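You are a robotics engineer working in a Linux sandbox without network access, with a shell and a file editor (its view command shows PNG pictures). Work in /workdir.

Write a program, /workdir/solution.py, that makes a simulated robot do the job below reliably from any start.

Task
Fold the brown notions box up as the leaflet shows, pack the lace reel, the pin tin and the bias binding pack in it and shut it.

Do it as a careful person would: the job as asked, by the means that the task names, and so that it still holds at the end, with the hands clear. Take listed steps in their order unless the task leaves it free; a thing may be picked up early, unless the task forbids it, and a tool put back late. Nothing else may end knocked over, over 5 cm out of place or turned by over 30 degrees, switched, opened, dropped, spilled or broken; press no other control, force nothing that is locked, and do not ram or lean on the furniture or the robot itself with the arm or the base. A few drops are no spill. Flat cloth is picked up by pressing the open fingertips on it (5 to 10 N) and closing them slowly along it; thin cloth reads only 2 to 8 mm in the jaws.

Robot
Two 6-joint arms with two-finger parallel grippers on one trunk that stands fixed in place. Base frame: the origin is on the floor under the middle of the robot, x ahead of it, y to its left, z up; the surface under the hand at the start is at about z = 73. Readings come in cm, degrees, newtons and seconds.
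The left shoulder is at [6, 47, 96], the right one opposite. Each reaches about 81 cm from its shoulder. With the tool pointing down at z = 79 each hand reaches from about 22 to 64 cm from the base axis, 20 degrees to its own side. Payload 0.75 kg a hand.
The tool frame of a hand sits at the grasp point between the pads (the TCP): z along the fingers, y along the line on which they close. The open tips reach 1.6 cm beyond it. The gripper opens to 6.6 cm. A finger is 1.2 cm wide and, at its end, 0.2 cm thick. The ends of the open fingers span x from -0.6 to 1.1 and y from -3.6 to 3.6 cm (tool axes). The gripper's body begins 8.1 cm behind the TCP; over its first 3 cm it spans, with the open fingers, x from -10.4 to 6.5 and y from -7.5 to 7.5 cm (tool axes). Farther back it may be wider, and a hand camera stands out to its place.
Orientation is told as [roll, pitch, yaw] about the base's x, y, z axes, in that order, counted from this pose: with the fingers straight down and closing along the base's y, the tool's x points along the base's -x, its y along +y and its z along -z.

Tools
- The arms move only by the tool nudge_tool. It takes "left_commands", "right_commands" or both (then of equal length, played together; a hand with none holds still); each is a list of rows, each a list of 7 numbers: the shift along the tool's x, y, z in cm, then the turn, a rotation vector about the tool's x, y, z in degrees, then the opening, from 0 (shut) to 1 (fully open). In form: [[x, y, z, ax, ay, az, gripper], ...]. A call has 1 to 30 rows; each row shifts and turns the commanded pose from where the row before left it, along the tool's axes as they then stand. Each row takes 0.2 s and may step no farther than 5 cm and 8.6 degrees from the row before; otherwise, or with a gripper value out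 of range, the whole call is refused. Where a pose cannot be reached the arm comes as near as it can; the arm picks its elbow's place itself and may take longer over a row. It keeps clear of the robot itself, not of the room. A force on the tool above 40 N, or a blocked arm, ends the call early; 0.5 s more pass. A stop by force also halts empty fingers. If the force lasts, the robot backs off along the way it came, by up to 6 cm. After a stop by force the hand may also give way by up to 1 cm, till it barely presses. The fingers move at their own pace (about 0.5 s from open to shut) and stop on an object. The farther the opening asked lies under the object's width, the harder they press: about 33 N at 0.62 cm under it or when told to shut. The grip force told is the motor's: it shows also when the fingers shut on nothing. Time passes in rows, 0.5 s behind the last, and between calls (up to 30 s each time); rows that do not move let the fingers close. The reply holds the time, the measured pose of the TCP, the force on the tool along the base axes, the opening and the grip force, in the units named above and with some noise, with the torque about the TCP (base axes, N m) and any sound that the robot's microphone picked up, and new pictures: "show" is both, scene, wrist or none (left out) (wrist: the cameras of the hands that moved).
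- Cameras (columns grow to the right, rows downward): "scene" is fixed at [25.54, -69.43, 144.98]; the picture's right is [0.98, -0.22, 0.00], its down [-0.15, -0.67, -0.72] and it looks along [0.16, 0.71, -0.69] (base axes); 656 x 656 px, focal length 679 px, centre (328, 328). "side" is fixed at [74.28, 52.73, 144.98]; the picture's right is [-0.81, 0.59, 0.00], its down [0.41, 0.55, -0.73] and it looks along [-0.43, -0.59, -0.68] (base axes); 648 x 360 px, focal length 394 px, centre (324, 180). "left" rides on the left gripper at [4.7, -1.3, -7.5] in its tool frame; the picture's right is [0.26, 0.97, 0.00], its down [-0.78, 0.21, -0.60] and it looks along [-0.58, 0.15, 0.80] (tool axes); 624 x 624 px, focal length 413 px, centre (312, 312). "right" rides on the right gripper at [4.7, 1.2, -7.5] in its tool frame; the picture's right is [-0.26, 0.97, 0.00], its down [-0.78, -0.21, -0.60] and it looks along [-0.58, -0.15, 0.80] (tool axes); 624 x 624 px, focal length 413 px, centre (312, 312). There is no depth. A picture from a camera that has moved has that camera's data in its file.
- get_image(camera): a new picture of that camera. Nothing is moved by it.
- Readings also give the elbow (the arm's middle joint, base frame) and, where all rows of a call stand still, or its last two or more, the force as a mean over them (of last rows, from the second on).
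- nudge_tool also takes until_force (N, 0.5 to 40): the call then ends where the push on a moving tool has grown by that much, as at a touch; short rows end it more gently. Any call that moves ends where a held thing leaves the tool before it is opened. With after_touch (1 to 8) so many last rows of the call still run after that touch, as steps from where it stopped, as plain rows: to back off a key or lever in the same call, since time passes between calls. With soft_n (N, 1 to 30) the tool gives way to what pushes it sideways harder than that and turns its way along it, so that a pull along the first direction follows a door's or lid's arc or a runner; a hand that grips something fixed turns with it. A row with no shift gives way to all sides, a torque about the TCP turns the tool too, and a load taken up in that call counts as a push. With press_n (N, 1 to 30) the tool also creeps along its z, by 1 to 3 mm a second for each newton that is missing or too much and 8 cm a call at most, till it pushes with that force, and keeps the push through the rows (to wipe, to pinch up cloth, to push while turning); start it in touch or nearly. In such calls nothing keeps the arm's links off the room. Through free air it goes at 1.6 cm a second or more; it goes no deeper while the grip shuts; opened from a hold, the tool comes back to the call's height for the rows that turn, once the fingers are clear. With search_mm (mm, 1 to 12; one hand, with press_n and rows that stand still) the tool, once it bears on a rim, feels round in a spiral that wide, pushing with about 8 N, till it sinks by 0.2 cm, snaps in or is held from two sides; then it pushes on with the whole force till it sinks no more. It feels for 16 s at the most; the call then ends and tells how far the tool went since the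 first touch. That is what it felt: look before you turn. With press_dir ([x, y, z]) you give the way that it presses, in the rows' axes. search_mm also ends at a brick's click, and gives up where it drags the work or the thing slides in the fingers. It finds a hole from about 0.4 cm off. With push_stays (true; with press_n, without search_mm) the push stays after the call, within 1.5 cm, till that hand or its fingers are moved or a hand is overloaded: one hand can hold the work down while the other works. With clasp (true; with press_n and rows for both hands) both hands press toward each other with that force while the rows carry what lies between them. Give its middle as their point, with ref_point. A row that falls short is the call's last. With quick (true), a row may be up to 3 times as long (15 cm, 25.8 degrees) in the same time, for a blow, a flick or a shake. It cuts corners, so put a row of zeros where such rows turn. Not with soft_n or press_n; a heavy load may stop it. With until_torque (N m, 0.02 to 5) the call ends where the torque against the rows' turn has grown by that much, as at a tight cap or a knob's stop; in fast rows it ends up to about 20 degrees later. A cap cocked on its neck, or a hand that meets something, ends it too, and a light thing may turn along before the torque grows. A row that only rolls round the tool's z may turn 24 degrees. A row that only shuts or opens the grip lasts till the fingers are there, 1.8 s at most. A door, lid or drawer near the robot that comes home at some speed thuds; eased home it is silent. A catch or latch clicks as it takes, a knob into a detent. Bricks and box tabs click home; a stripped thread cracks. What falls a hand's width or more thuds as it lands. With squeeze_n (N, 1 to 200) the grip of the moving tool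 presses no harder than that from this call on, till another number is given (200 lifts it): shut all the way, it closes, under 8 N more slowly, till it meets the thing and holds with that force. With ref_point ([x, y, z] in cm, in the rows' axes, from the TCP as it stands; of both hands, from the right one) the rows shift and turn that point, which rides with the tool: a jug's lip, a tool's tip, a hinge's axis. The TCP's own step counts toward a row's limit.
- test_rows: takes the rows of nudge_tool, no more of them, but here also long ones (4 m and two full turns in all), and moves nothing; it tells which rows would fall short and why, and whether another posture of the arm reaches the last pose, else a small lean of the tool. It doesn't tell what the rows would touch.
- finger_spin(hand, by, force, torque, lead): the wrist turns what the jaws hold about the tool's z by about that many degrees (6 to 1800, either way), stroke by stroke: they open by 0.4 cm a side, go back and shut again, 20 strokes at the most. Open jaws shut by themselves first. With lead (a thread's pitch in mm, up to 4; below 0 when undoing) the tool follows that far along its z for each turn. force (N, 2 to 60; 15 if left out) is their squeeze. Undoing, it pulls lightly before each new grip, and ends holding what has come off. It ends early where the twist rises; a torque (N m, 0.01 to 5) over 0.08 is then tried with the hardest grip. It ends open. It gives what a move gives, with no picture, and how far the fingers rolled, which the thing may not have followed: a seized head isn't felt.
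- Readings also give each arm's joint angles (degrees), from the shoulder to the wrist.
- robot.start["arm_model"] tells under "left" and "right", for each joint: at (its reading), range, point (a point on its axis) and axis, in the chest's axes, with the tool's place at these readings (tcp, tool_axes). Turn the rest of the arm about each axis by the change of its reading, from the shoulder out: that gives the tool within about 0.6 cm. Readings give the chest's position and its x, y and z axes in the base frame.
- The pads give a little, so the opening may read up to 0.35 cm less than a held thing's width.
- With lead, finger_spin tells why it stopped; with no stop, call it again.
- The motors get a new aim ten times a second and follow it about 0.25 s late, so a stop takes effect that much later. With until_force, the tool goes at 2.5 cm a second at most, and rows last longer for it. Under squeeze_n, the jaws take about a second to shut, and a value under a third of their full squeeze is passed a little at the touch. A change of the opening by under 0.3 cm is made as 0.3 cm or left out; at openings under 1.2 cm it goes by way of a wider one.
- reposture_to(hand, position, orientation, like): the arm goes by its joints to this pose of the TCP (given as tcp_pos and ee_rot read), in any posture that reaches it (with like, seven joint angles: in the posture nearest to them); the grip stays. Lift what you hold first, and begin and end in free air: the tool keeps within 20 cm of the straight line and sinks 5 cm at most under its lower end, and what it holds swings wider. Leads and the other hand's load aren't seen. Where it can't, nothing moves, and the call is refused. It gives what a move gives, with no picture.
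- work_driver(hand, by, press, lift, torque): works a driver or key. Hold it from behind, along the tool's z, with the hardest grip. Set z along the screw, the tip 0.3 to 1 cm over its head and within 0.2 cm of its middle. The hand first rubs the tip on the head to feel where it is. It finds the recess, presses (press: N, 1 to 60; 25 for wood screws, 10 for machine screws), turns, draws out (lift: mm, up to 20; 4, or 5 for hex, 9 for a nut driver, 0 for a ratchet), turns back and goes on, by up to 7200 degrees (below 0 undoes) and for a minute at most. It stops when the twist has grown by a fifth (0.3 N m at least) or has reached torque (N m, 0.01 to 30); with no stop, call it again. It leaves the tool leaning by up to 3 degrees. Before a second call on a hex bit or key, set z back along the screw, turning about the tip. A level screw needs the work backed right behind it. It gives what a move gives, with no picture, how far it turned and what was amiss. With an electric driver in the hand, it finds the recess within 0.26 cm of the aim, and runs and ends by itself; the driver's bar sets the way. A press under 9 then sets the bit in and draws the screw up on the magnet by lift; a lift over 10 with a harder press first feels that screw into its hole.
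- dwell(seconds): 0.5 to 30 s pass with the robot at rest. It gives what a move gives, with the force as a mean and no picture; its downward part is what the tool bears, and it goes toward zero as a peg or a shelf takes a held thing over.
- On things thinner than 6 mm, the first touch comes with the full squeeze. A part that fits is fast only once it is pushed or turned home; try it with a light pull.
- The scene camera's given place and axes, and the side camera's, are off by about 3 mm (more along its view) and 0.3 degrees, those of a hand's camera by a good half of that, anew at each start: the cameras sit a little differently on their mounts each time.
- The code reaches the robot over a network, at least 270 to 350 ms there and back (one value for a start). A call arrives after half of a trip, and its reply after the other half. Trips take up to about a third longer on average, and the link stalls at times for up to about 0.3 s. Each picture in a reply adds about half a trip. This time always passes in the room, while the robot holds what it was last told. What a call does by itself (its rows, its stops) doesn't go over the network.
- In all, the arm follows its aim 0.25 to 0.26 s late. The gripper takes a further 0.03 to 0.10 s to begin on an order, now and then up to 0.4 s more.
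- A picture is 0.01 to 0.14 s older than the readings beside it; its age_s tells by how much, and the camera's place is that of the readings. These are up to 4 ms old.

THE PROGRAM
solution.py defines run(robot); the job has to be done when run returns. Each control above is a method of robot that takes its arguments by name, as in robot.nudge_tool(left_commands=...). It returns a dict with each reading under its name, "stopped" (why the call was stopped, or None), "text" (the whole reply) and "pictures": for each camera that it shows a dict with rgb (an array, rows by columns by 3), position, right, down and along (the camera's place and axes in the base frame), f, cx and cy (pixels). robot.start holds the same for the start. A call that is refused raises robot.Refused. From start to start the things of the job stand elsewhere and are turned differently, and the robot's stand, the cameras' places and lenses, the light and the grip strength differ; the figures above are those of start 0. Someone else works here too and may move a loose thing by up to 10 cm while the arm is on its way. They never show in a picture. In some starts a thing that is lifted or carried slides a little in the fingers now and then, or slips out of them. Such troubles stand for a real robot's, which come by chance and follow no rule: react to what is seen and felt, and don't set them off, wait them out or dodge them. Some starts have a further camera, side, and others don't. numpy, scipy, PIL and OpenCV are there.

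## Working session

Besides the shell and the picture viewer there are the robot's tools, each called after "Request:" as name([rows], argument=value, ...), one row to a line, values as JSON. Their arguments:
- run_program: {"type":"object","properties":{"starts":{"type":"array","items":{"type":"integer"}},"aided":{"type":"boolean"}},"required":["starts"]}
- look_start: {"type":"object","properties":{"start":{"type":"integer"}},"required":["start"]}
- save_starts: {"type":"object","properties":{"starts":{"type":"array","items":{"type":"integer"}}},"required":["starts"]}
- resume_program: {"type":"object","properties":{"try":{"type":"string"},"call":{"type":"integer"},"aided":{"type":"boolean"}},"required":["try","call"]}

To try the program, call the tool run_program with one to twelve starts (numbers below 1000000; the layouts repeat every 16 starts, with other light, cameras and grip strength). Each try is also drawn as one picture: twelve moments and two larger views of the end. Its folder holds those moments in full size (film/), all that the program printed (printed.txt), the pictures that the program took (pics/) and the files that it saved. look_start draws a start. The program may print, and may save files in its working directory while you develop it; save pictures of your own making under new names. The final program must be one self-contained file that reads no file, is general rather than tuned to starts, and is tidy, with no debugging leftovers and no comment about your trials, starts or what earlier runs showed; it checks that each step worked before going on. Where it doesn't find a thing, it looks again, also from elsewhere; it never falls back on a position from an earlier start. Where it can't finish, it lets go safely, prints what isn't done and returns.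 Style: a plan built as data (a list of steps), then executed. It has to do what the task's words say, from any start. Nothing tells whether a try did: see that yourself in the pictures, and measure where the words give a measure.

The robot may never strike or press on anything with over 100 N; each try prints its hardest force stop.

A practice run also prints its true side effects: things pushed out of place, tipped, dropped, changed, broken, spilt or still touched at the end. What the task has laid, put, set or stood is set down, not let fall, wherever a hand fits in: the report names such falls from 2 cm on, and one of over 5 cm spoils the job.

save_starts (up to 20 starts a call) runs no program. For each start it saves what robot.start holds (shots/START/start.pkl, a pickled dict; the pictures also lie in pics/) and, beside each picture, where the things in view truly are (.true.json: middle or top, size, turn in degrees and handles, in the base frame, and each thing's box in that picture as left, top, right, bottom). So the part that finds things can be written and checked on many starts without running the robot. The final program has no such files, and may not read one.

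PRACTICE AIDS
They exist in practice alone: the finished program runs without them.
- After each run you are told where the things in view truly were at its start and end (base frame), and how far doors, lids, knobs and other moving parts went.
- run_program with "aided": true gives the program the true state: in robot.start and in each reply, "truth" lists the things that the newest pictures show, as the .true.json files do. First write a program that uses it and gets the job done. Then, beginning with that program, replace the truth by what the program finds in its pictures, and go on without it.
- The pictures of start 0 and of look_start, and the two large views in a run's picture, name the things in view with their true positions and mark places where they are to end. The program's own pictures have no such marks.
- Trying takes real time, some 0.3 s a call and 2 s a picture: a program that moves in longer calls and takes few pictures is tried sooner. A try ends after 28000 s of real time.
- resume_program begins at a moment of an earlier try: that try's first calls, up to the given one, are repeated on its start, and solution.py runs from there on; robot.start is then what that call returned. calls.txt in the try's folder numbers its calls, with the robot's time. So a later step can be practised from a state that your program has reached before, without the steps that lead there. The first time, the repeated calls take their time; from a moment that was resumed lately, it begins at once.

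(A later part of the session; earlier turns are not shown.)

View /workdir/tmp/inbox132.png

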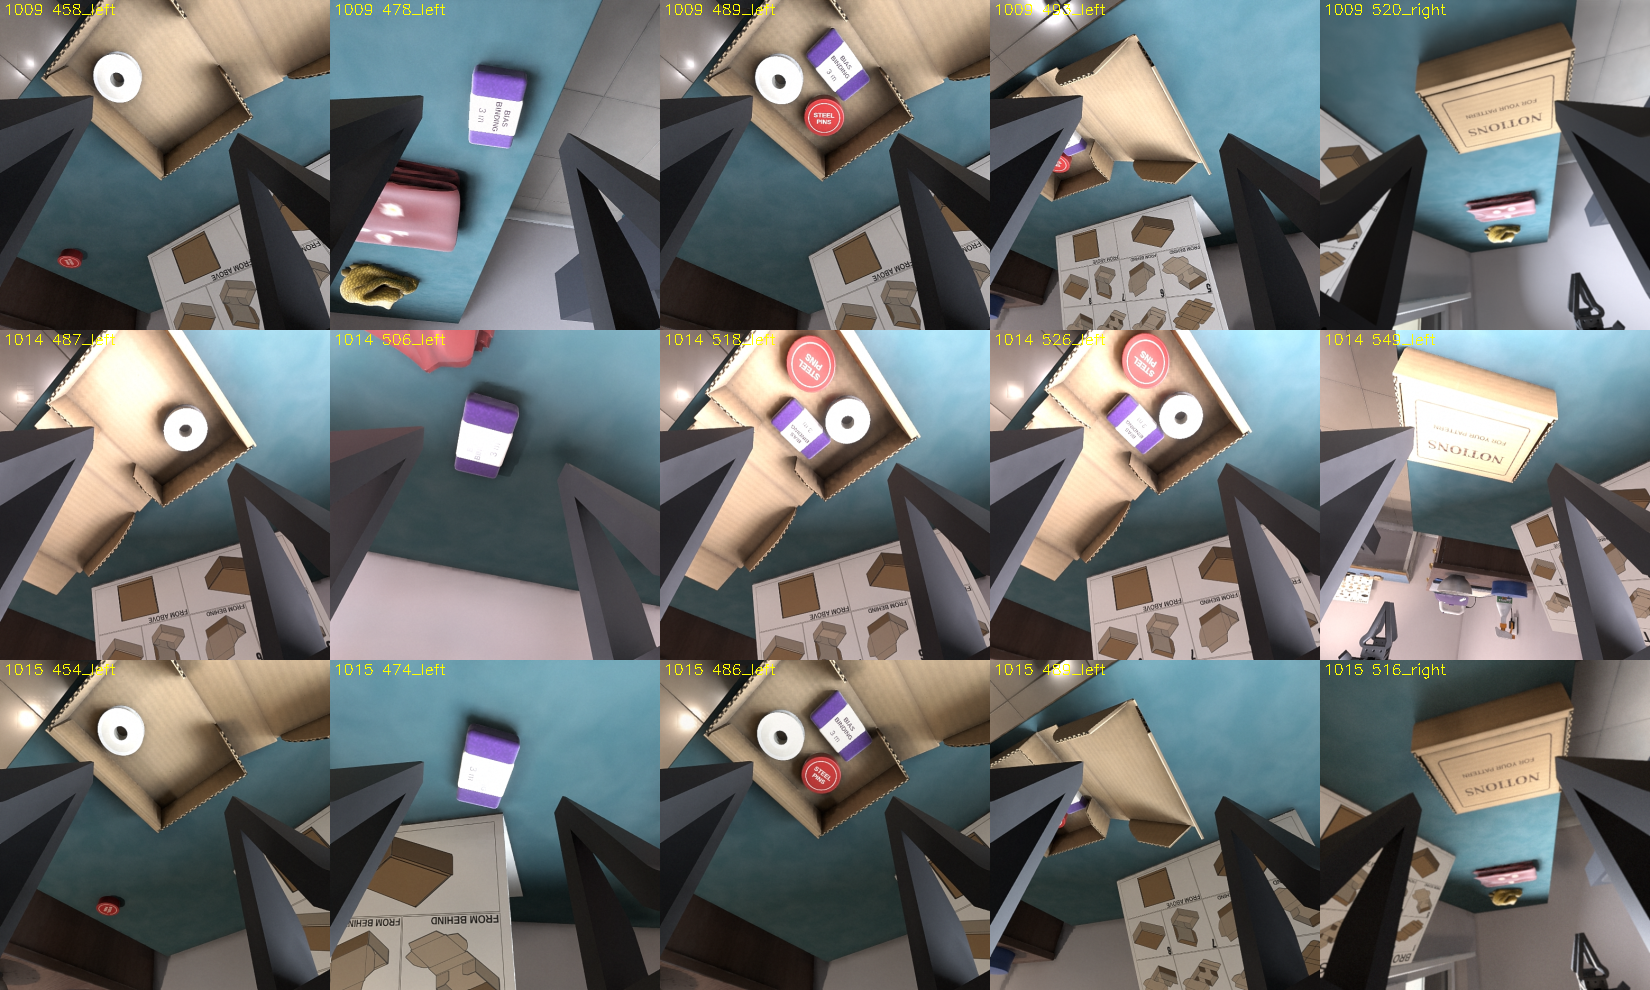

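Request:
run_program(starts=[1018,1019,1020,1021,1022,1023], aided=false)

```text
start 1018: the program ran to its end; ended at 1042 s after 474 calls; force stops 0; side effects: none; picture: runs/133_start1018/film.png
truly, at the start (base frame, cm): brown notions box middle [46.2, 9.1, 73.1], turned 4.0 degrees; lace reel middle [58.4, 43.7, 73.9], turned 37.0 degrees; brown notions box inside top [46.2, 9.3, 73.3], turned 4.0 degrees; pin tin middle [54.8, -32.7, 73.9], turned -133.0 degrees; bias binding pack middle [39.4, 44.2, 73.8], turned -132.0 degrees; button bowl middle [49.0, -57.0, 87.4], turned 0.0 degrees; button middle [47.2, -55.7, 85.0], turned 100.0 degrees; button middle [49.7, -59.1, 85.0], turned -160.0 degrees; dressmaking chalk middle [42.3, -75.5, 84.3], turned 20.0 degrees; button middle [49.7, -54.9, 85.0], turned 50.0 degrees; button middle [51.2, -57.0, 85.0], turned 0.0 degrees; dressmaking chalk middle [48.9, -74.9, 84.3], turned 75.0 degrees; brown notions box left lid wing middle [35.0, 26.8, 73.1], turned to 0.0 degrees (shut 90.0, open 0.0); brown notions box lid middle [45.0, 27.2, 73.1], turned to -0.0 degrees (shut 90.0, open 0.0); brown notions box left back ear middle [34.6, 17.6, 73.1], turned to 0.0 degrees (shut 90.0, open 0.0); brown notions box lid flap middle [44.4, 35.5, 73.1], turned to 0.0 degrees (shut 90.0, open 0.0)
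truly, at the end (base frame, cm): brown notions box middle [37.1, -0.4, 73.1], turned 0.0 degrees; lace reel middle [33.4, -2.9, 74.2], turned -48.0 degrees; pin tin middle [40.1, -2.4, 74.2], turned -59.0 degrees; bias binding pack middle [37.5, 3.0, 74.1], turned 180.0 degrees; button bowl middle [49.0, -57.0, 87.4], turned 0.0 degrees; brown notions box wall top middle [37.1, -7.0, 77.9], turned to 92.0 degrees (shut 90.0, open 0.0); brown notions box front wall middle [37.1, -7.3, 75.6], turned to 89.4 degrees (shut 90.0, open 0.0); brown notions box left back ear middle [31.1, 6.2, 75.6], turned to 89.4 degrees (shut 90.0, open 0.0); brown notions box inner wall middle [37.1, -6.6, 75.6], turned to 87.1 degrees (shut 90.0, open 0.0); brown notions box back wall middle [37.0, 6.6, 75.6], turned to 87.5 degrees (shut 90.0, open 0.0); brown notions box lid flap middle [37.1, -6.2, 75.7], turned to 85.8 degrees (shut 90.0, open 0.0); brown notions box right back ear middle [43.0, 6.2, 75.6], turned to 89.4 degrees (shut 90.0, open 0.0); folded red blouse middle [46.8, 61.5, 75.7], turned -89.0 degrees; brown notions box lid middle [37.1, 0.3, 77.8], turned to 93.8 degrees (shut 90.0, open 0.0); brown notions box left side middle [28.4, -0.4, 75.6], turned to 89.5 degrees (shut 90.0, open 0.0); brown notions box left lid wing middle [29.1, 0.0, 76.0], turned to 96.2 degrees (shut 90.0, open 0.0)
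truly, parts that move: brown notions box left lid wing turns from 90 (shut) to 0 (open) degrees: 0 at the start, 0 to 171.4 on the way, 96.2 at the end; brown notions box lid turns from 90 (shut) to 0 (open) degrees: -0 at the start, -0.6 to 93.8 on the way, 93.8 at the end; brown notions box left back ear turns from 90 (shut) to 0 (open) degrees: 0 at the start, -16.7 to 155.1 on the way, 89.4 at the end; brown notions box lid flap turns from 90 (shut) to 0 (open) degrees: 0 at the start, 0 to 114.7 on the way, 85.8 at the end; brown notions box back wall turns from 90 (shut) to 0 (open) degrees: -0 at the start, -2.1 to 90.5 on the way, 87.5 at the end; brown notions box left side turns from 90 (shut) to 0 (open) degrees: 0 at the start, -0.1 to 145.2 on the way, 89.5 at the end; brown notions box right lid wing turns from 90 (shut) to 0 (open) degrees: 0 at the start, 0 to 171.8 on the way, 94.2 at the end; brown notions box right back ear turns from 90 (shut) to 0 (open) degrees: 0 at the start, -12.4 to 149.9 on the way, 89.4 at the end
The box is folded, packed and shut.

start 1019: the program ran to its end; ended at 1025 s after 479 calls; force stops 0; side effects: none; picture: runs/133_start1019/film.png
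truly, at the start (base frame, cm): brown notions box middle [41.5, 4.6, 73.1], turned -34.0 degrees; lace reel middle [48.5, 40.4, 73.9], turned -113.0 degrees; brown notions box inside top [41.6, 4.7, 73.3], turned -34.0 degrees; pin tin middle [56.6, -18.8, 73.9], turned -37.0 degrees; bias binding pack middle [62.7, 37.3, 73.8], turned -102.0 degrees; brown notions box left lid wing middle [43.5, 25.5, 73.1], turned to 0.0 degrees (shut 90.0, open 0.0); brown notions box left back ear middle [37.5, 18.5, 73.1], turned to 0.0 degrees (shut 90.0, open 0.0); brown notions box lid middle [51.7, 19.6, 73.1], turned to -0.0 degrees (shut 90.0, open 0.0); brown notions box back wall middle [46.7, 12.3, 73.1], turned to -0.0 degrees (shut 90.0, open 0.0); brown notions box left side middle [32.3, 10.8, 73.1], turned to 0.0 degrees (shut 90.0, open 0.0); brown notions box lid flap middle [56.3, 26.6, 73.1], turned to 0.0 degrees (shut 90.0, open 0.0); brown notions box inner wall middle [33.3, -7.7, 73.1], turned to 0.0 degrees (shut 90.0, open 0.0); brown notions box wall top middle [34.8, -5.4, 73.1], turned to -0.0 degrees (shut 90.0, open 0.0); brown notions box front wall middle [36.3, -3.1, 73.1], turned to -0.0 degrees (shut 90.0, open 0.0); brown notions box left front ear middle [27.1, 2.9, 73.1], turned to -0.0 degrees (shut 90.0, open 0.0); brown notions box right lid wing middle [60.1, 14.3, 73.1], turned to 0.0 degrees (shut 90.0, open 0.0)
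truly, at the end (base frame, cm): brown notions box middle [37.7, -0.2, 73.1], turned 1.0 degrees; lace reel middle [34.2, -2.9, 74.2], turned 166.0 degrees; brown notions box inside top [37.7, 0.0, 73.3], turned 1.0 degrees; pin tin middle [40.5, -1.7, 74.2], turned 24.0 degrees; bias binding pack middle [38.3, 3.3, 74.1], turned -179.0 degrees; button bowl middle [49.0, -57.0, 87.4], turned 0.0 degrees; brown notions box wall top middle [37.8, -6.8, 77.9], turned to 90.6 degrees (shut 90.0, open 0.0); brown notions box left front ear middle [32.0, -6.8, 75.6], turned to 89.6 degrees (shut 90.0, open 0.0); brown notions box front wall middle [37.8, -7.1, 75.6], turned to 89.4 degrees (shut 90.0, open 0.0); brown notions box left back ear middle [31.6, 6.4, 75.6], turned to 89.4 degrees (shut 90.0, open 0.0); brown notions box inner wall middle [37.8, -6.4, 75.6], turned to 88.5 degrees (shut 90.0, open 0.0); brown notions box back wall middle [37.6, 6.9, 75.6], turned to 87.4 degrees (shut 90.0, open 0.0); brown notions box lid flap middle [37.7, -5.9, 76.0], turned to 87.0 degrees (shut 90.0, open 0.0); brown notions box right back ear middle [43.6, 6.5, 75.5], turned to 89.4 degrees (shut 90.0, open 0.0); brown notions box lid middle [37.7, 0.6, 78.0], turned to 92.6 degrees (shut 90.0, open 0.0); folded red blouse middle [46.8, 61.5, 75.7], turned -89.0 degrees
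truly, parts that move: brown notions box left lid wing turns from 90 (shut) to 0 (open) degrees: 0 at the start, 0 to 165.9 on the way, 95.6 at the end; brown notions box left back ear turns from 90 (shut) to 0 (open) degrees: 0 at the start, -15.6 to 154.6 on the way, 89.4 at the end; brown notions box lid turns from 90 (shut) to 0 (open) degrees: -0 at the start, -0.7 to 92.6 on the way, 92.6 at the end; brown notions box back wall turns from 90 (shut) to 0 (open) degrees: -0 at the start, -2.9 to 90.6 on the way, 87.4 at the end; brown notions box left side turns from 90 (shut) to 0 (open) degrees: 0 at the start, 0 to 144.8 on the way, 89.3 at the end; brown notions box lid flap turns from 90 (shut) to 0 (open) degrees: 0 at the start, 0 to 115.8 on the way, 87 at the end; brown notions box inner wall turns from 90 (shut) to 0 (open) degrees: 0 at the start, 0 to 111.1 on the way, 88.5 at the end; brown notions box wall top turns from 90 (shut) to 0 (open) degrees: -0 at the start, -0 to 90.6 on the way, 90.6 at the end
The box is folded, packed and shut.

start 1020: the program ran to its end; ended at 1148 s after 523 calls; force stops 0; side effects: none; picture: runs/133_start1020/film.png
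truly, at the start (base frame, cm): brown notions box middle [44.3, -8.8, 73.1], turned 28.0 degrees; lace reel middle [57.5, 22.0, 73.9], turned 146.0 degrees; brown notions box inside top [44.2, -8.6, 73.3], turned 28.0 degrees; pin tin middle [42.2, -33.9, 73.9], turned -133.0 degrees; bias binding pack middle [37.6, 26.2, 73.8], turned -142.0 degrees; brown notions box left side middle [34.6, -14.0, 73.1], turned to 0.0 degrees (shut 90.0, open 0.0); brown notions box left back ear middle [30.2, -5.9, 73.1], turned to 0.0 degrees (shut 90.0, open 0.0); brown notions box left front ear middle [39.1, -22.4, 73.1], turned to -0.0 degrees (shut 90.0, open 0.0); brown notions box back wall middle [39.9, -0.6, 73.1], turned to -0.0 degrees (shut 90.0, open 0.0); brown notions box lid flap middle [31.7, 14.5, 73.1], turned to 0.0 degrees (shut 90.0, open 0.0); brown notions box lid middle [35.7, 7.2, 73.1], turned to -0.0 degrees (shut 90.0, open 0.0); brown notions box left lid wing middle [26.8, 2.7, 73.1], turned to 0.0 degrees (shut 90.0, open 0.0); brown notions box front wall middle [48.8, -17.0, 73.1], turned to -0.0 degrees (shut 90.0, open 0.0); brown notions box wall top middle [50.1, -19.4, 73.1], turned to -0.0 degrees (shut 90.0, open 0.0); brown notions box right lid wing middle [44.4, 12.2, 73.1], turned to 0.0 degrees (shut 90.0, open 0.0); brown notions box inner wall middle [51.4, -21.8, 73.1], turned to -0.0 degrees (shut 90.0, open 0.0)
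truly, at the end (base frame, cm): brown notions box middle [37.6, -0.5, 73.1], turned 0.0 degrees; lace reel middle [34.1, -2.8, 74.2], turned 71.0 degrees; brown notions box inside top [37.6, -0.3, 73.3], turned 0.0 degrees; pin tin middle [40.8, -2.4, 74.2], turned -62.0 degrees; bias binding pack middle [37.8, 2.9, 74.1], turned -180.0 degrees; folded red blouse middle [46.8, 51.5, 75.7], turned -89.0 degrees; brown notions box wall top middle [37.6, -7.1, 77.9], turned to 93.0 degrees (shut 90.0, open 0.0); folded red blouse middle [47.5, 50.7, 73.9], turned -91.0 degrees; brown notions box left front ear middle [31.8, -7.0, 75.6], turned to 89.6 degrees (shut 90.0, open 0.0); brown notions box left back ear middle [31.7, 6.1, 75.6], turned to 89.4 degrees (shut 90.0, open 0.0); brown notions box front wall middle [37.6, -7.4, 75.6], turned to 89.4 degrees (shut 90.0, open 0.0); brown notions box back wall middle [37.7, 6.5, 75.6], turned to 87.5 degrees (shut 90.0, open 0.0); brown notions box inner wall middle [37.6, -6.7, 75.6], turned to 86.1 degrees (shut 90.0, open 0.0); brown notions box lid flap middle [37.6, -6.3, 75.5], turned to 85.0 degrees (shut 90.0, open 0.0); brown notions box right front ear middle [43.3, -7.1, 75.5], turned to 89.6 degrees (shut 90.0, open 0.0); brown notions box right back ear middle [43.6, 6.0, 75.5], turned to 89.4 degrees (shut 90.0, open 0.0)
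truly, parts that move: brown notions box left side turns from 90 (shut) to 0 (open) degrees: 0 at the start, 0 to 144.9 on the way, 89.7 at the end; brown notions box left back ear turns from 90 (shut) to 0 (open) degrees: 0 at the start, -16.1 to 154.4 on the way, 89.4 at the end; brown notions box left front ear turns from 90 (shut) to 0 (open) degrees: -0 at the start, -16 to 151.9 on the way, 89.6 at the end; brown notions box back wall turns from 90 (shut) to 0 (open) degrees: -0 at the start, -2.5 to 90.6 on the way, 87.5 at the end; brown notions box lid flap turns from 90 (shut) to 0 (open) degrees: 0 at the start, 0 to 113.8 on the way, 85 at the end; brown notions box lid turns from 90 (shut) to 0 (open) degrees: -0 at the start, -1 to 94.7 on the way, 94.7 at the end; brown notions box left lid wing turns from 90 (shut) to 0 (open) degrees: 0 at the start, 0 to 165 on the way, 93.5 at the end; brown notions box front wall turns from 90 (shut) to 0 (open) degrees: -0 at the start, -0 to 90.5 on the way, 89.4 at the end
The box is folded, packed and shut.

start 1021: the program ran to its end; ended at 1171 s after 553 calls; force stops 0; side effects: none; picture: runs/133_start1021/film.png
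truly, at the start (base frame, cm): brown notions box middle [38.1, -4.3, 73.1], turned 35.0 degrees; lace reel middle [40.6, 38.3, 73.9], turned 8.0 degrees; brown notions box inside top [38.0, -4.1, 73.3], turned 35.0 degrees; pin tin middle [31.2, -34.2, 73.9], turned -76.0 degrees; bias binding pack middle [41.6, 29.5, 73.8], turned 83.0 degrees; brown notions box left side middle [29.0, -10.5, 73.1], turned to 0.0 degrees (shut 90.0, open 0.0); brown notions box left front ear middle [34.4, -18.3, 73.1], turned to -0.0 degrees (shut 90.0, open 0.0); brown notions box front wall middle [43.4, -11.9, 73.1], turned to -0.0 degrees (shut 90.0, open 0.0); brown notions box right lid wing middle [35.9, 16.6, 73.1], turned to 0.0 degrees (shut 90.0, open 0.0); brown notions box wall top middle [44.9, -14.2, 73.1], turned to -0.0 degrees (shut 90.0, open 0.0); brown notions box left back ear middle [23.7, -2.9, 73.1], turned to 0.0 degrees (shut 90.0, open 0.0); brown notions box inner wall middle [46.4, -16.4, 73.1], turned to -0.0 degrees (shut 90.0, open 0.0); brown notions box back wall middle [32.8, 3.4, 73.1], turned to -0.0 degrees (shut 90.0, open 0.0); brown notions box right back ear middle [41.9, 9.6, 73.1], turned to 0.0 degrees (shut 90.0, open 0.0); brown notions box lid flap middle [23.1, 17.5, 73.1], turned to 0.0 degrees (shut 90.0, open 0.0); brown notions box lid middle [27.8, 10.7, 73.1], turned to -0.0 degrees (shut 90.0, open 0.0)
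truly, at the end (base frame, cm): brown notions box middle [38.7, -1.0, 73.1], turned -2.0 degrees; lace reel middle [34.8, -3.5, 74.2], turned -69.0 degrees; brown notions box inside top [38.7, -0.8, 73.3], turned -2.0 degrees; pin tin middle [41.7, -3.0, 74.2], turned 5.0 degrees; bias binding pack middle [39.2, 2.5, 74.1], turned 179.0 degrees; button middle [42.2, -60.7, 85.0], turned 100.0 degrees; button middle [44.7, -59.9, 85.0], turned 50.0 degrees; button bowl middle [44.0, -62.0, 87.4], turned 0.0 degrees; brown notions box wall top middle [38.4, -7.6, 78.0], turned to 87.3 degrees (shut 90.0, open 0.0); folded red blouse middle [41.8, 56.5, 75.7], turned -89.0 degrees; brown notions box left front ear middle [32.7, -7.4, 75.6], turned to 89.6 degrees (shut 90.0, open 0.0); brown notions box front wall middle [38.4, -7.9, 75.6], turned to 89.4 degrees (shut 90.0, open 0.0); brown notions box left back ear middle [32.9, 5.8, 75.6], turned to 89.4 degrees (shut 90.0, open 0.0); button middle [46.2, -62.0, 85.0], turned 0.0 degrees; folded red blouse middle [42.5, 55.7, 73.9], turned -91.0 degrees; brown notions box inner wall middle [38.4, -7.2, 75.6], turned to 91.8 degrees (shut 90.0, open 0.0)
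truly, parts that move: brown notions box left side turns from 90 (shut) to 0 (open) degrees: 0 at the start, 0 to 144.7 on the way, 89.4 at the end; brown notions box left front ear turns from 90 (shut) to 0 (open) degrees: -0 at the start, -15.1 to 151.7 on the way, 89.6 at the end; brown notions box front wall turns from 90 (shut) to 0 (open) degrees: -0 at the start, -0 to 90.6 on the way, 89.4 at the end; brown notions box right lid wing turns from 90 (shut) to 0 (open) degrees: 0 at the start, 0 to 164.8 on the way, 94.2 at the end; brown notions box wall top turns from 90 (shut) to 0 (open) degrees: -0 at the start, -0 to 87.3 on the way, 87.3 at the end; brown notions box left back ear turns from 90 (shut) to 0 (open) degrees: 0 at the start, -15.2 to 154.3 on the way, 89.4 at the end; brown notions box inner wall turns from 90 (shut) to 0 (open) degrees: -0 at the start, -0 to 111.3 on the way, 91.8 at the end; brown notions box back wall turns from 90 (shut) to 0 (open) degrees: -0 at the start, -2.7 to 90.7 on the way, 87.4 at the end
The box is folded, packed and shut.

start 1022: the program ran to its end; ended at 1020 s after 462 calls; force stops 0; side effects: none; picture: runs/133_start1022/film.png
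truly, at the start (base frame, cm): brown notions box middle [46.8, -1.4, 73.1], turned -6.0 degrees; lace reel middle [54.5, 43.9, 73.9], turned 6.0 degrees; brown notions box inside top [46.8, -1.2, 73.3], turned -6.0 degrees; pin tin middle [34.8, -24.7, 73.9], turned 80.0 degrees; bias binding pack middle [45.1, 33.7, 73.8], turned -154.0 degrees; brown notions box left front ear middle [34.8, -9.6, 73.1], turned to -0.0 degrees (shut 90.0, open 0.0); brown notions box left side middle [35.8, -0.1, 73.1], turned to 0.0 degrees (shut 90.0, open 0.0); brown notions box front wall middle [45.8, -10.6, 73.1], turned to -0.0 degrees (shut 90.0, open 0.0); brown notions box wall top middle [45.5, -13.4, 73.1], turned to -0.0 degrees (shut 90.0, open 0.0); brown notions box inner wall middle [45.2, -16.0, 73.1], turned to 0.0 degrees (shut 90.0, open 0.0); brown notions box left lid wing middle [38.9, 18.1, 73.1], turned to 0.0 degrees (shut 90.0, open 0.0); brown notions box lid flap middle [49.8, 24.9, 73.1], turned to 0.0 degrees (shut 90.0, open 0.0); brown notions box left back ear middle [36.9, 9.1, 73.1], turned to 0.0 degrees (shut 90.0, open 0.0); brown notions box lid middle [48.8, 16.7, 73.1], turned to -0.0 degrees (shut 90.0, open 0.0); brown notions box back wall middle [47.8, 7.9, 73.1], turned to -0.0 degrees (shut 90.0, open 0.0); brown notions box right front ear middle [56.7, -12.0, 73.1], turned to -0.0 degrees (shut 90.0, open 0.0)
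truly, at the end (base frame, cm): brown notions box middle [38.4, -0.1, 73.1], turned -1.0 degrees; lace reel middle [34.8, -2.3, 74.2], turned -80.0 degrees; pin tin middle [41.4, -2.2, 74.2], turned 130.0 degrees; bias binding pack middle [38.5, 3.8, 74.1], turned 180.0 degrees; button bowl middle [49.0, -57.0, 87.4], turned 0.0 degrees; brown notions box wall top middle [38.3, -6.7, 78.0], turned to 90.4 degrees (shut 90.0, open 0.0); brown notions box left front ear middle [32.6, -6.6, 75.6], turned to 89.6 degrees (shut 90.0, open 0.0); brown notions box left back ear middle [32.5, 6.6, 75.6], turned to 89.5 degrees (shut 90.0, open 0.0); brown notions box front wall middle [38.3, -7.0, 75.6], turned to 89.4 degrees (shut 90.0, open 0.0); brown notions box back wall middle [38.5, 7.0, 75.6], turned to 87.5 degrees (shut 90.0, open 0.0); brown notions box inner wall middle [38.3, -6.3, 75.6], turned to 88.8 degrees (shut 90.0, open 0.0); brown notions box lid flap middle [38.3, -5.8, 75.6], turned to 85.2 degrees (shut 90.0, open 0.0); brown notions box right front ear middle [44.1, -6.7, 75.6], turned to 89.6 degrees (shut 90.0, open 0.0); brown notions box right back ear middle [44.4, 6.5, 75.6], turned to 89.4 degrees (shut 90.0, open 0.0); brown notions box lid middle [38.4, 0.6, 77.7], turned to 94.5 degrees (shut 90.0, open 0.0); folded red blouse middle [46.8, 61.5, 75.7], turned -89.0 degrees
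truly, parts that move: brown notions box left front ear turns from 90 (shut) to 0 (open) degrees: -0 at the start, -16 to 151.6 on the way, 89.6 at the end; brown notions box left side turns from 90 (shut) to 0 (open) degrees: 0 at the start, 0 to 145 on the way, 89.6 at the end; brown notions box front wall turns from 90 (shut) to 0 (open) degrees: -0 at the start, -0 to 90.7 on the way, 89.4 at the end; brown notions box wall top turns from 90 (shut) to 0 (open) degrees: -0 at the start, -0 to 90.4 on the way, 90.4 at the end; brown notions box inner wall turns from 90 (shut) to 0 (open) degrees: 0 at the start, -0.1 to 110.8 on the way, 88.8 at the end; brown notions box left lid wing turns from 90 (shut) to 0 (open) degrees: 0 at the start, 0 to 166.4 on the way, 89.4 at the end; brown notions box lid flap turns from 90 (shut) to 0 (open) degrees: 0 at the start, 0 to 113.6 on the way, 85.2 at the end; brown notions box left back ear turns from 90 (shut) to 0 (open) degrees: 0 at the start, -16.1 to 156.5 on the way, 89.5 at the end
The box is folded, packed and shut.

start 1023: the program ran to its end; ended at 1123 s after 526 calls; force stops 0; side effects: none; picture: runs/133_start1023/film.png
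truly, at the start (base frame, cm): brown notions box middle [41.5, -2.1, 73.1], turned -1.0 degrees; lace reel middle [56.0, 22.7, 73.9], turned -34.0 degrees; brown notions box inside top [41.5, -1.9, 73.3], turned -1.0 degrees; pin tin middle [41.2, -33.4, 73.9], turned -49.0 degrees; bias binding pack middle [62.0, 33.4, 73.8], turned 59.0 degrees; brown notions box lid middle [41.8, 16.0, 73.1], turned to -0.0 degrees (shut 90.0, open 0.0); brown notions box left lid wing middle [31.8, 16.5, 73.1], turned to 0.0 degrees (shut 90.0, open 0.0); brown notions box lid flap middle [42.0, 24.4, 73.1], turned to 0.0 degrees (shut 90.0, open 0.0); brown notions box back wall middle [41.7, 7.2, 73.1], turned to -0.0 degrees (shut 90.0, open 0.0); brown notions box left back ear middle [30.6, 7.4, 73.1], turned to 0.0 degrees (shut 90.0, open 0.0); brown notions box right lid wing middle [51.8, 16.2, 73.1], turned to 0.0 degrees (shut 90.0, open 0.0); brown notions box right back ear middle [52.7, 7.0, 73.1], turned to 0.0 degrees (shut 90.0, open 0.0); brown notions box left front ear middle [30.3, -11.4, 73.1], turned to -0.0 degrees (shut 90.0, open 0.0); brown notions box left side middle [30.5, -1.9, 73.1], turned to 0.0 degrees (shut 90.0, open 0.0); brown notions box front wall middle [41.4, -11.4, 73.1], turned to -0.0 degrees (shut 90.0, open 0.0); brown notions box wall top middle [41.3, -14.2, 73.1], turned to -0.0 degrees (shut 90.0, open 0.0)
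truly, at the end (base frame, cm): brown notions box middle [37.8, 0.4, 73.1], turned 1.0 degrees; lace reel middle [34.2, -2.3, 74.2], turned -77.0 degrees; brown notions box inside top [37.8, 0.5, 73.3], turned 1.0 degrees; pin tin middle [40.8, -1.6, 74.2], turned 17.0 degrees; bias binding pack middle [37.5, 3.7, 74.1], turned 1.0 degrees; folded red blouse middle [46.8, 51.5, 75.7], turned -89.0 degrees; brown notions box wall top middle [37.9, -6.2, 78.0], turned to 89.9 degrees (shut 90.0, open 0.0); folded red blouse middle [47.5, 50.7, 73.9], turned -91.0 degrees; brown notions box left front ear middle [32.2, -6.3, 75.6], turned to 89.6 degrees (shut 90.0, open 0.0); brown notions box left back ear middle [31.8, 6.9, 75.6], turned to 89.5 degrees (shut 90.0, open 0.0); brown notions box front wall middle [37.9, -6.6, 75.6], turned to 89.4 degrees (shut 90.0, open 0.0); brown notions box back wall middle [37.7, 7.3, 75.6], turned to 89.2 degrees (shut 90.0, open 0.0); brown notions box inner wall middle [37.9, -5.9, 75.6], turned to 89.2 degrees (shut 90.0, open 0.0); brown notions box lid flap middle [37.9, -5.5, 75.6], turned to 87.4 degrees (shut 90.0, open 0.0); brown notions box right front ear middle [43.7, -6.1, 75.6], turned to 89.6 degrees (shut 90.0, open 0.0); brown notions box right back ear middle [43.7, 7.1, 75.6], turned to 89.5 degrees (shut 90.0, open 0.0)
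truly, parts that move: brown notions box lid turns from 90 (shut) to 0 (open) degrees: -0 at the start, -0.6 to 92.6 on the way, 92.6 at the end; brown notions box left lid wing turns from 90 (shut) to 0 (open) degrees: 0 at the start, 0 to 163.3 on the way, 93.4 at the end; brown notions box lid flap turns from 90 (shut) to 0 (open) degrees: 0 at the start, -0.7 to 115 on the way, 87.4 at the end; brown notions box back wall turns from 90 (shut) to 0 (open) degrees: -0 at the start, -1.5 to 90.6 on the way, 89.2 at the end; brown notions box left back ear turns from 90 (shut) to 0 (open) degrees: 0 at the start, -15.9 to 156.5 on the way, 89.5 at the end; brown notions box right lid wing turns from 90 (shut) to 0 (open) degrees: 0 at the start, 0 to 160.9 on the way, 92 at the end; brown notions box right back ear turns from 90 (shut) to 0 (open) degrees: 0 at the start, -10.9 to 153.6 on the way, 89.5 at the end; brown notions box left front ear turns from 90 (shut) to 0 (open) degrees: -0 at the start, -15.7 to 151.7 on the way, 89.6 at the end
get the pin tin out of the way: the pin tin is not properly in the hand
The box is folded, packed and shut.
```

```bash
cd /workdir && md5sum solution.py final_v1.py runs/133_start10*/solution.py runs/132_start1008/solution.py && for d in runs/132_start* runs/133_start*; do echo "== $d"; cat $d/printed.txt; done; python3 - <<'E'
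import numpy as np, cv2, glob
from PIL import Image
rows=[]
for s in range(1018,1024):
    fs=sorted(glob.glob(f'runs/133_start{s}/pics/*.png'))[-4:]
    r=[]
    for f in fs:
        a=np.array(Image.open(f).convert('RGB'))
        a=cv2.resize(a,(300,300),interpolation=cv2.INTER_AREA)
        cv2.putText(a,f'{s} '+f.split('/')[-1][:-4],(3,14),0,.5,(255,255,0),1)
        r.append(a)
    rows.append(np.hstack(r))
Image.fromarray(np.vstack(rows)).save('tmp/inbox133.png')
E
```

```text
026e3247049e5f284a5b224a50866347  solution.py
026e3247049e5f284a5b224a50866347  final_v1.py
026e3247049e5f284a5b224a50866347  runs/133_start1018/solution.py
026e3247049e5f284a5b224a50866347  runs/133_start1019/solution.py
026e3247049e5f284a5b224a50866347  runs/133_start1020/solution.py
026e3247049e5f284a5b224a50866347  runs/133_start1021/solution.py
026e3247049e5f284a5b224a50866347  runs/133_start1022/solution.py
026e3247049e5f284a5b224a50866347  runs/133_start1023/solution.py
026e3247049e5f284a5b224a50866347  runs/132_start1008/solution.py
== runs/132_start1008
The box is folded, packed and shut.
== runs/132_start1009
The box is folded, packed and shut.
== runs/132_start1010
The box is folded, packed and shut.
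== runs/132_start1011
get the pin tin out of the way: the pin tin is not properly in the hand
The box is folded, packed and shut.
== runs/132_start1012
The box is folded, packed and shut.
== runs/132_start1013
pack the bias binding pack: the bias binding pack is not properly in the hand
The box is folded, packed and shut.
== runs/132_start1014
The box is folded, packed and shut.
== runs/132_start1015
The box is folded, packed and shut.
== runs/132_start1016
pack the pin tin: the pin tin is not properly in the hand
The box is folded, packed and shut.
== runs/132_start1017
pack the lace reel: the lace reel is not properly in the hand
The box is folded, packed and shut.
== runs/133_start1018
The box is folded, packed and shut.
== runs/133_start1019
The box is folded, packed and shut.
== runs/133_start1020
The box is folded, packed and shut.
== runs/133_start1021
The box is folded, packed and shut.
== runs/133_start1022
The box is folded, packed and shut.
== runs/133_start1023
get the pin tin out of the way: the pin tin is not properly in the hand
The box is folded, packed and shut.
```

View /workdir/tmp/inbox133.png

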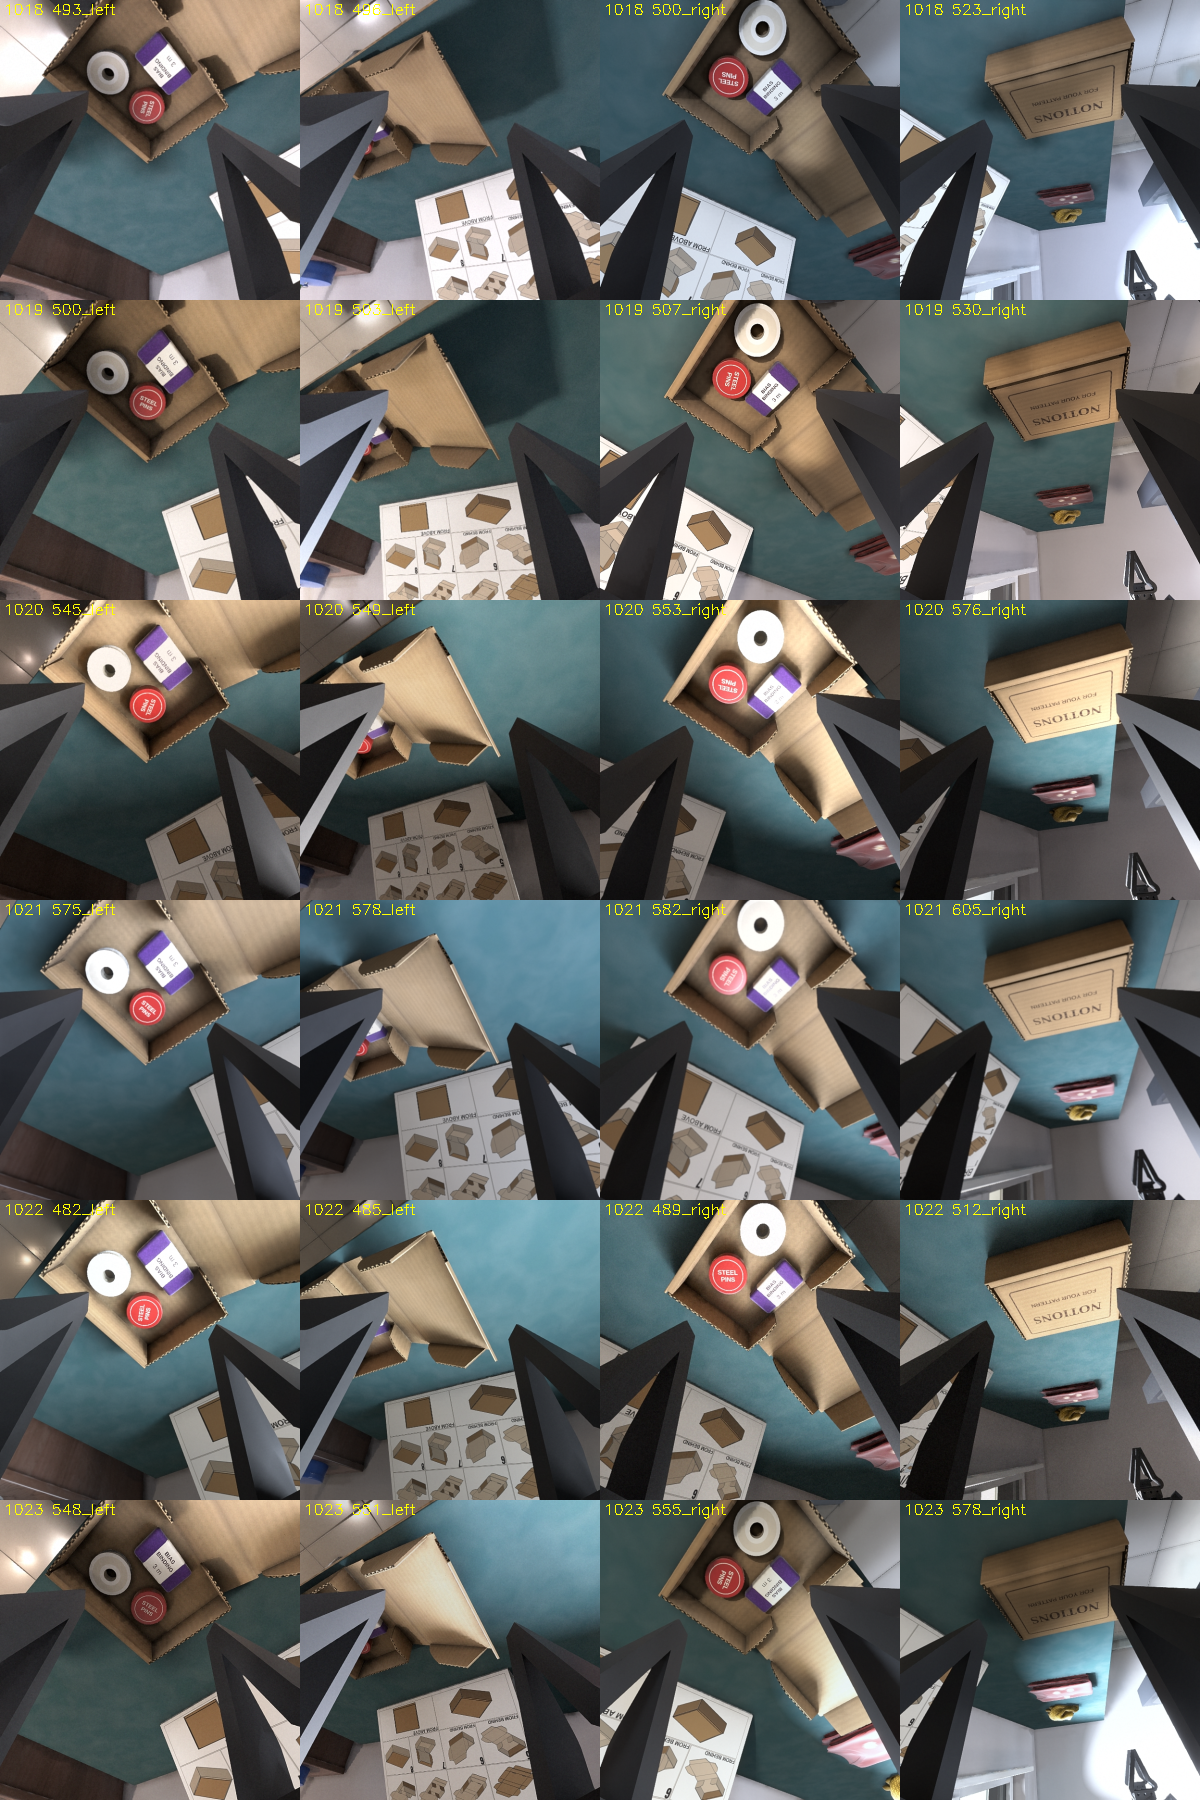

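View /workdir/runs/133_start1021/film.png

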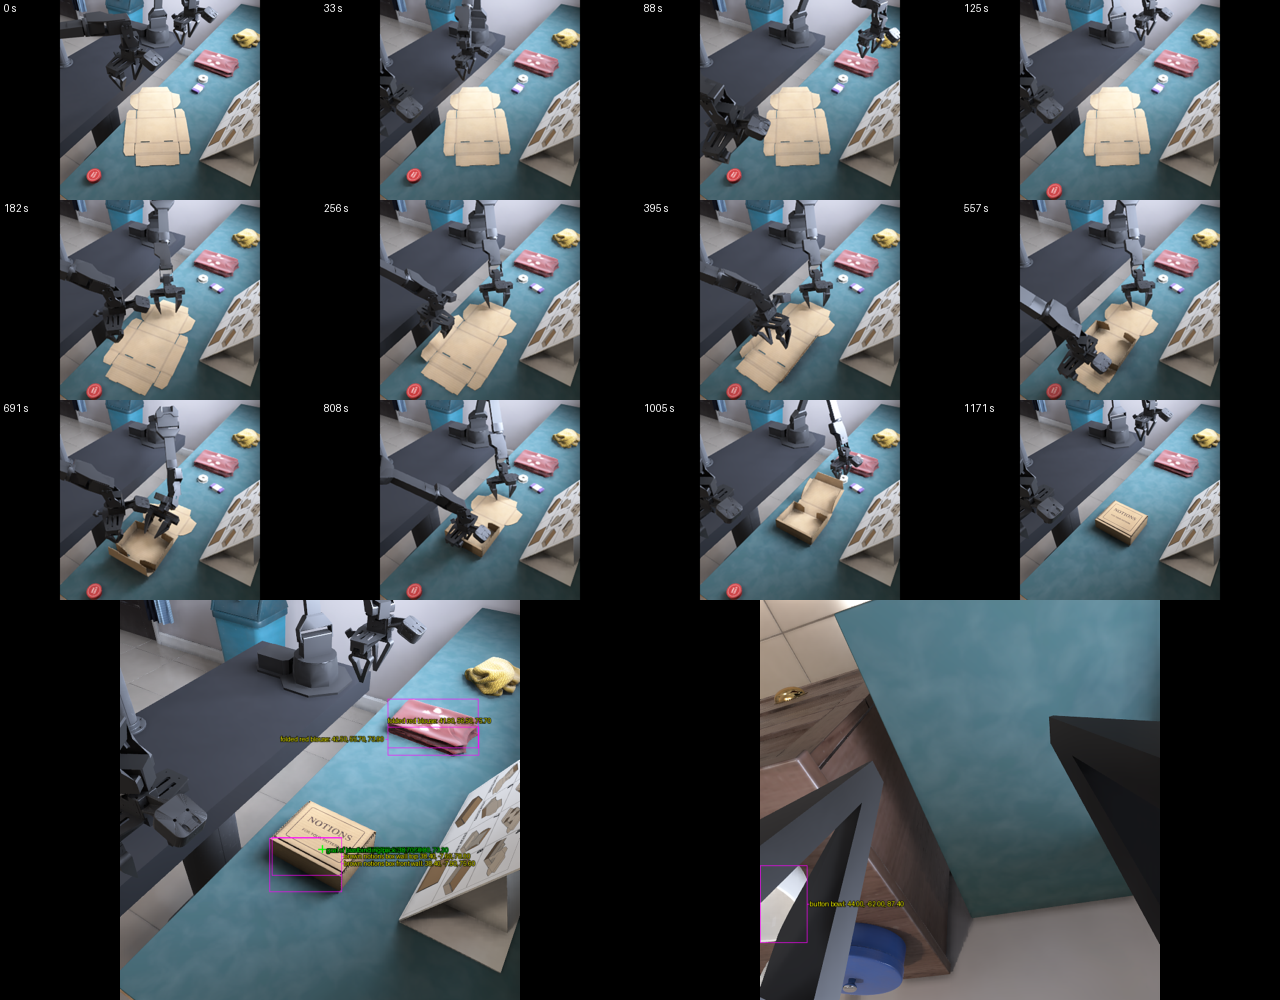

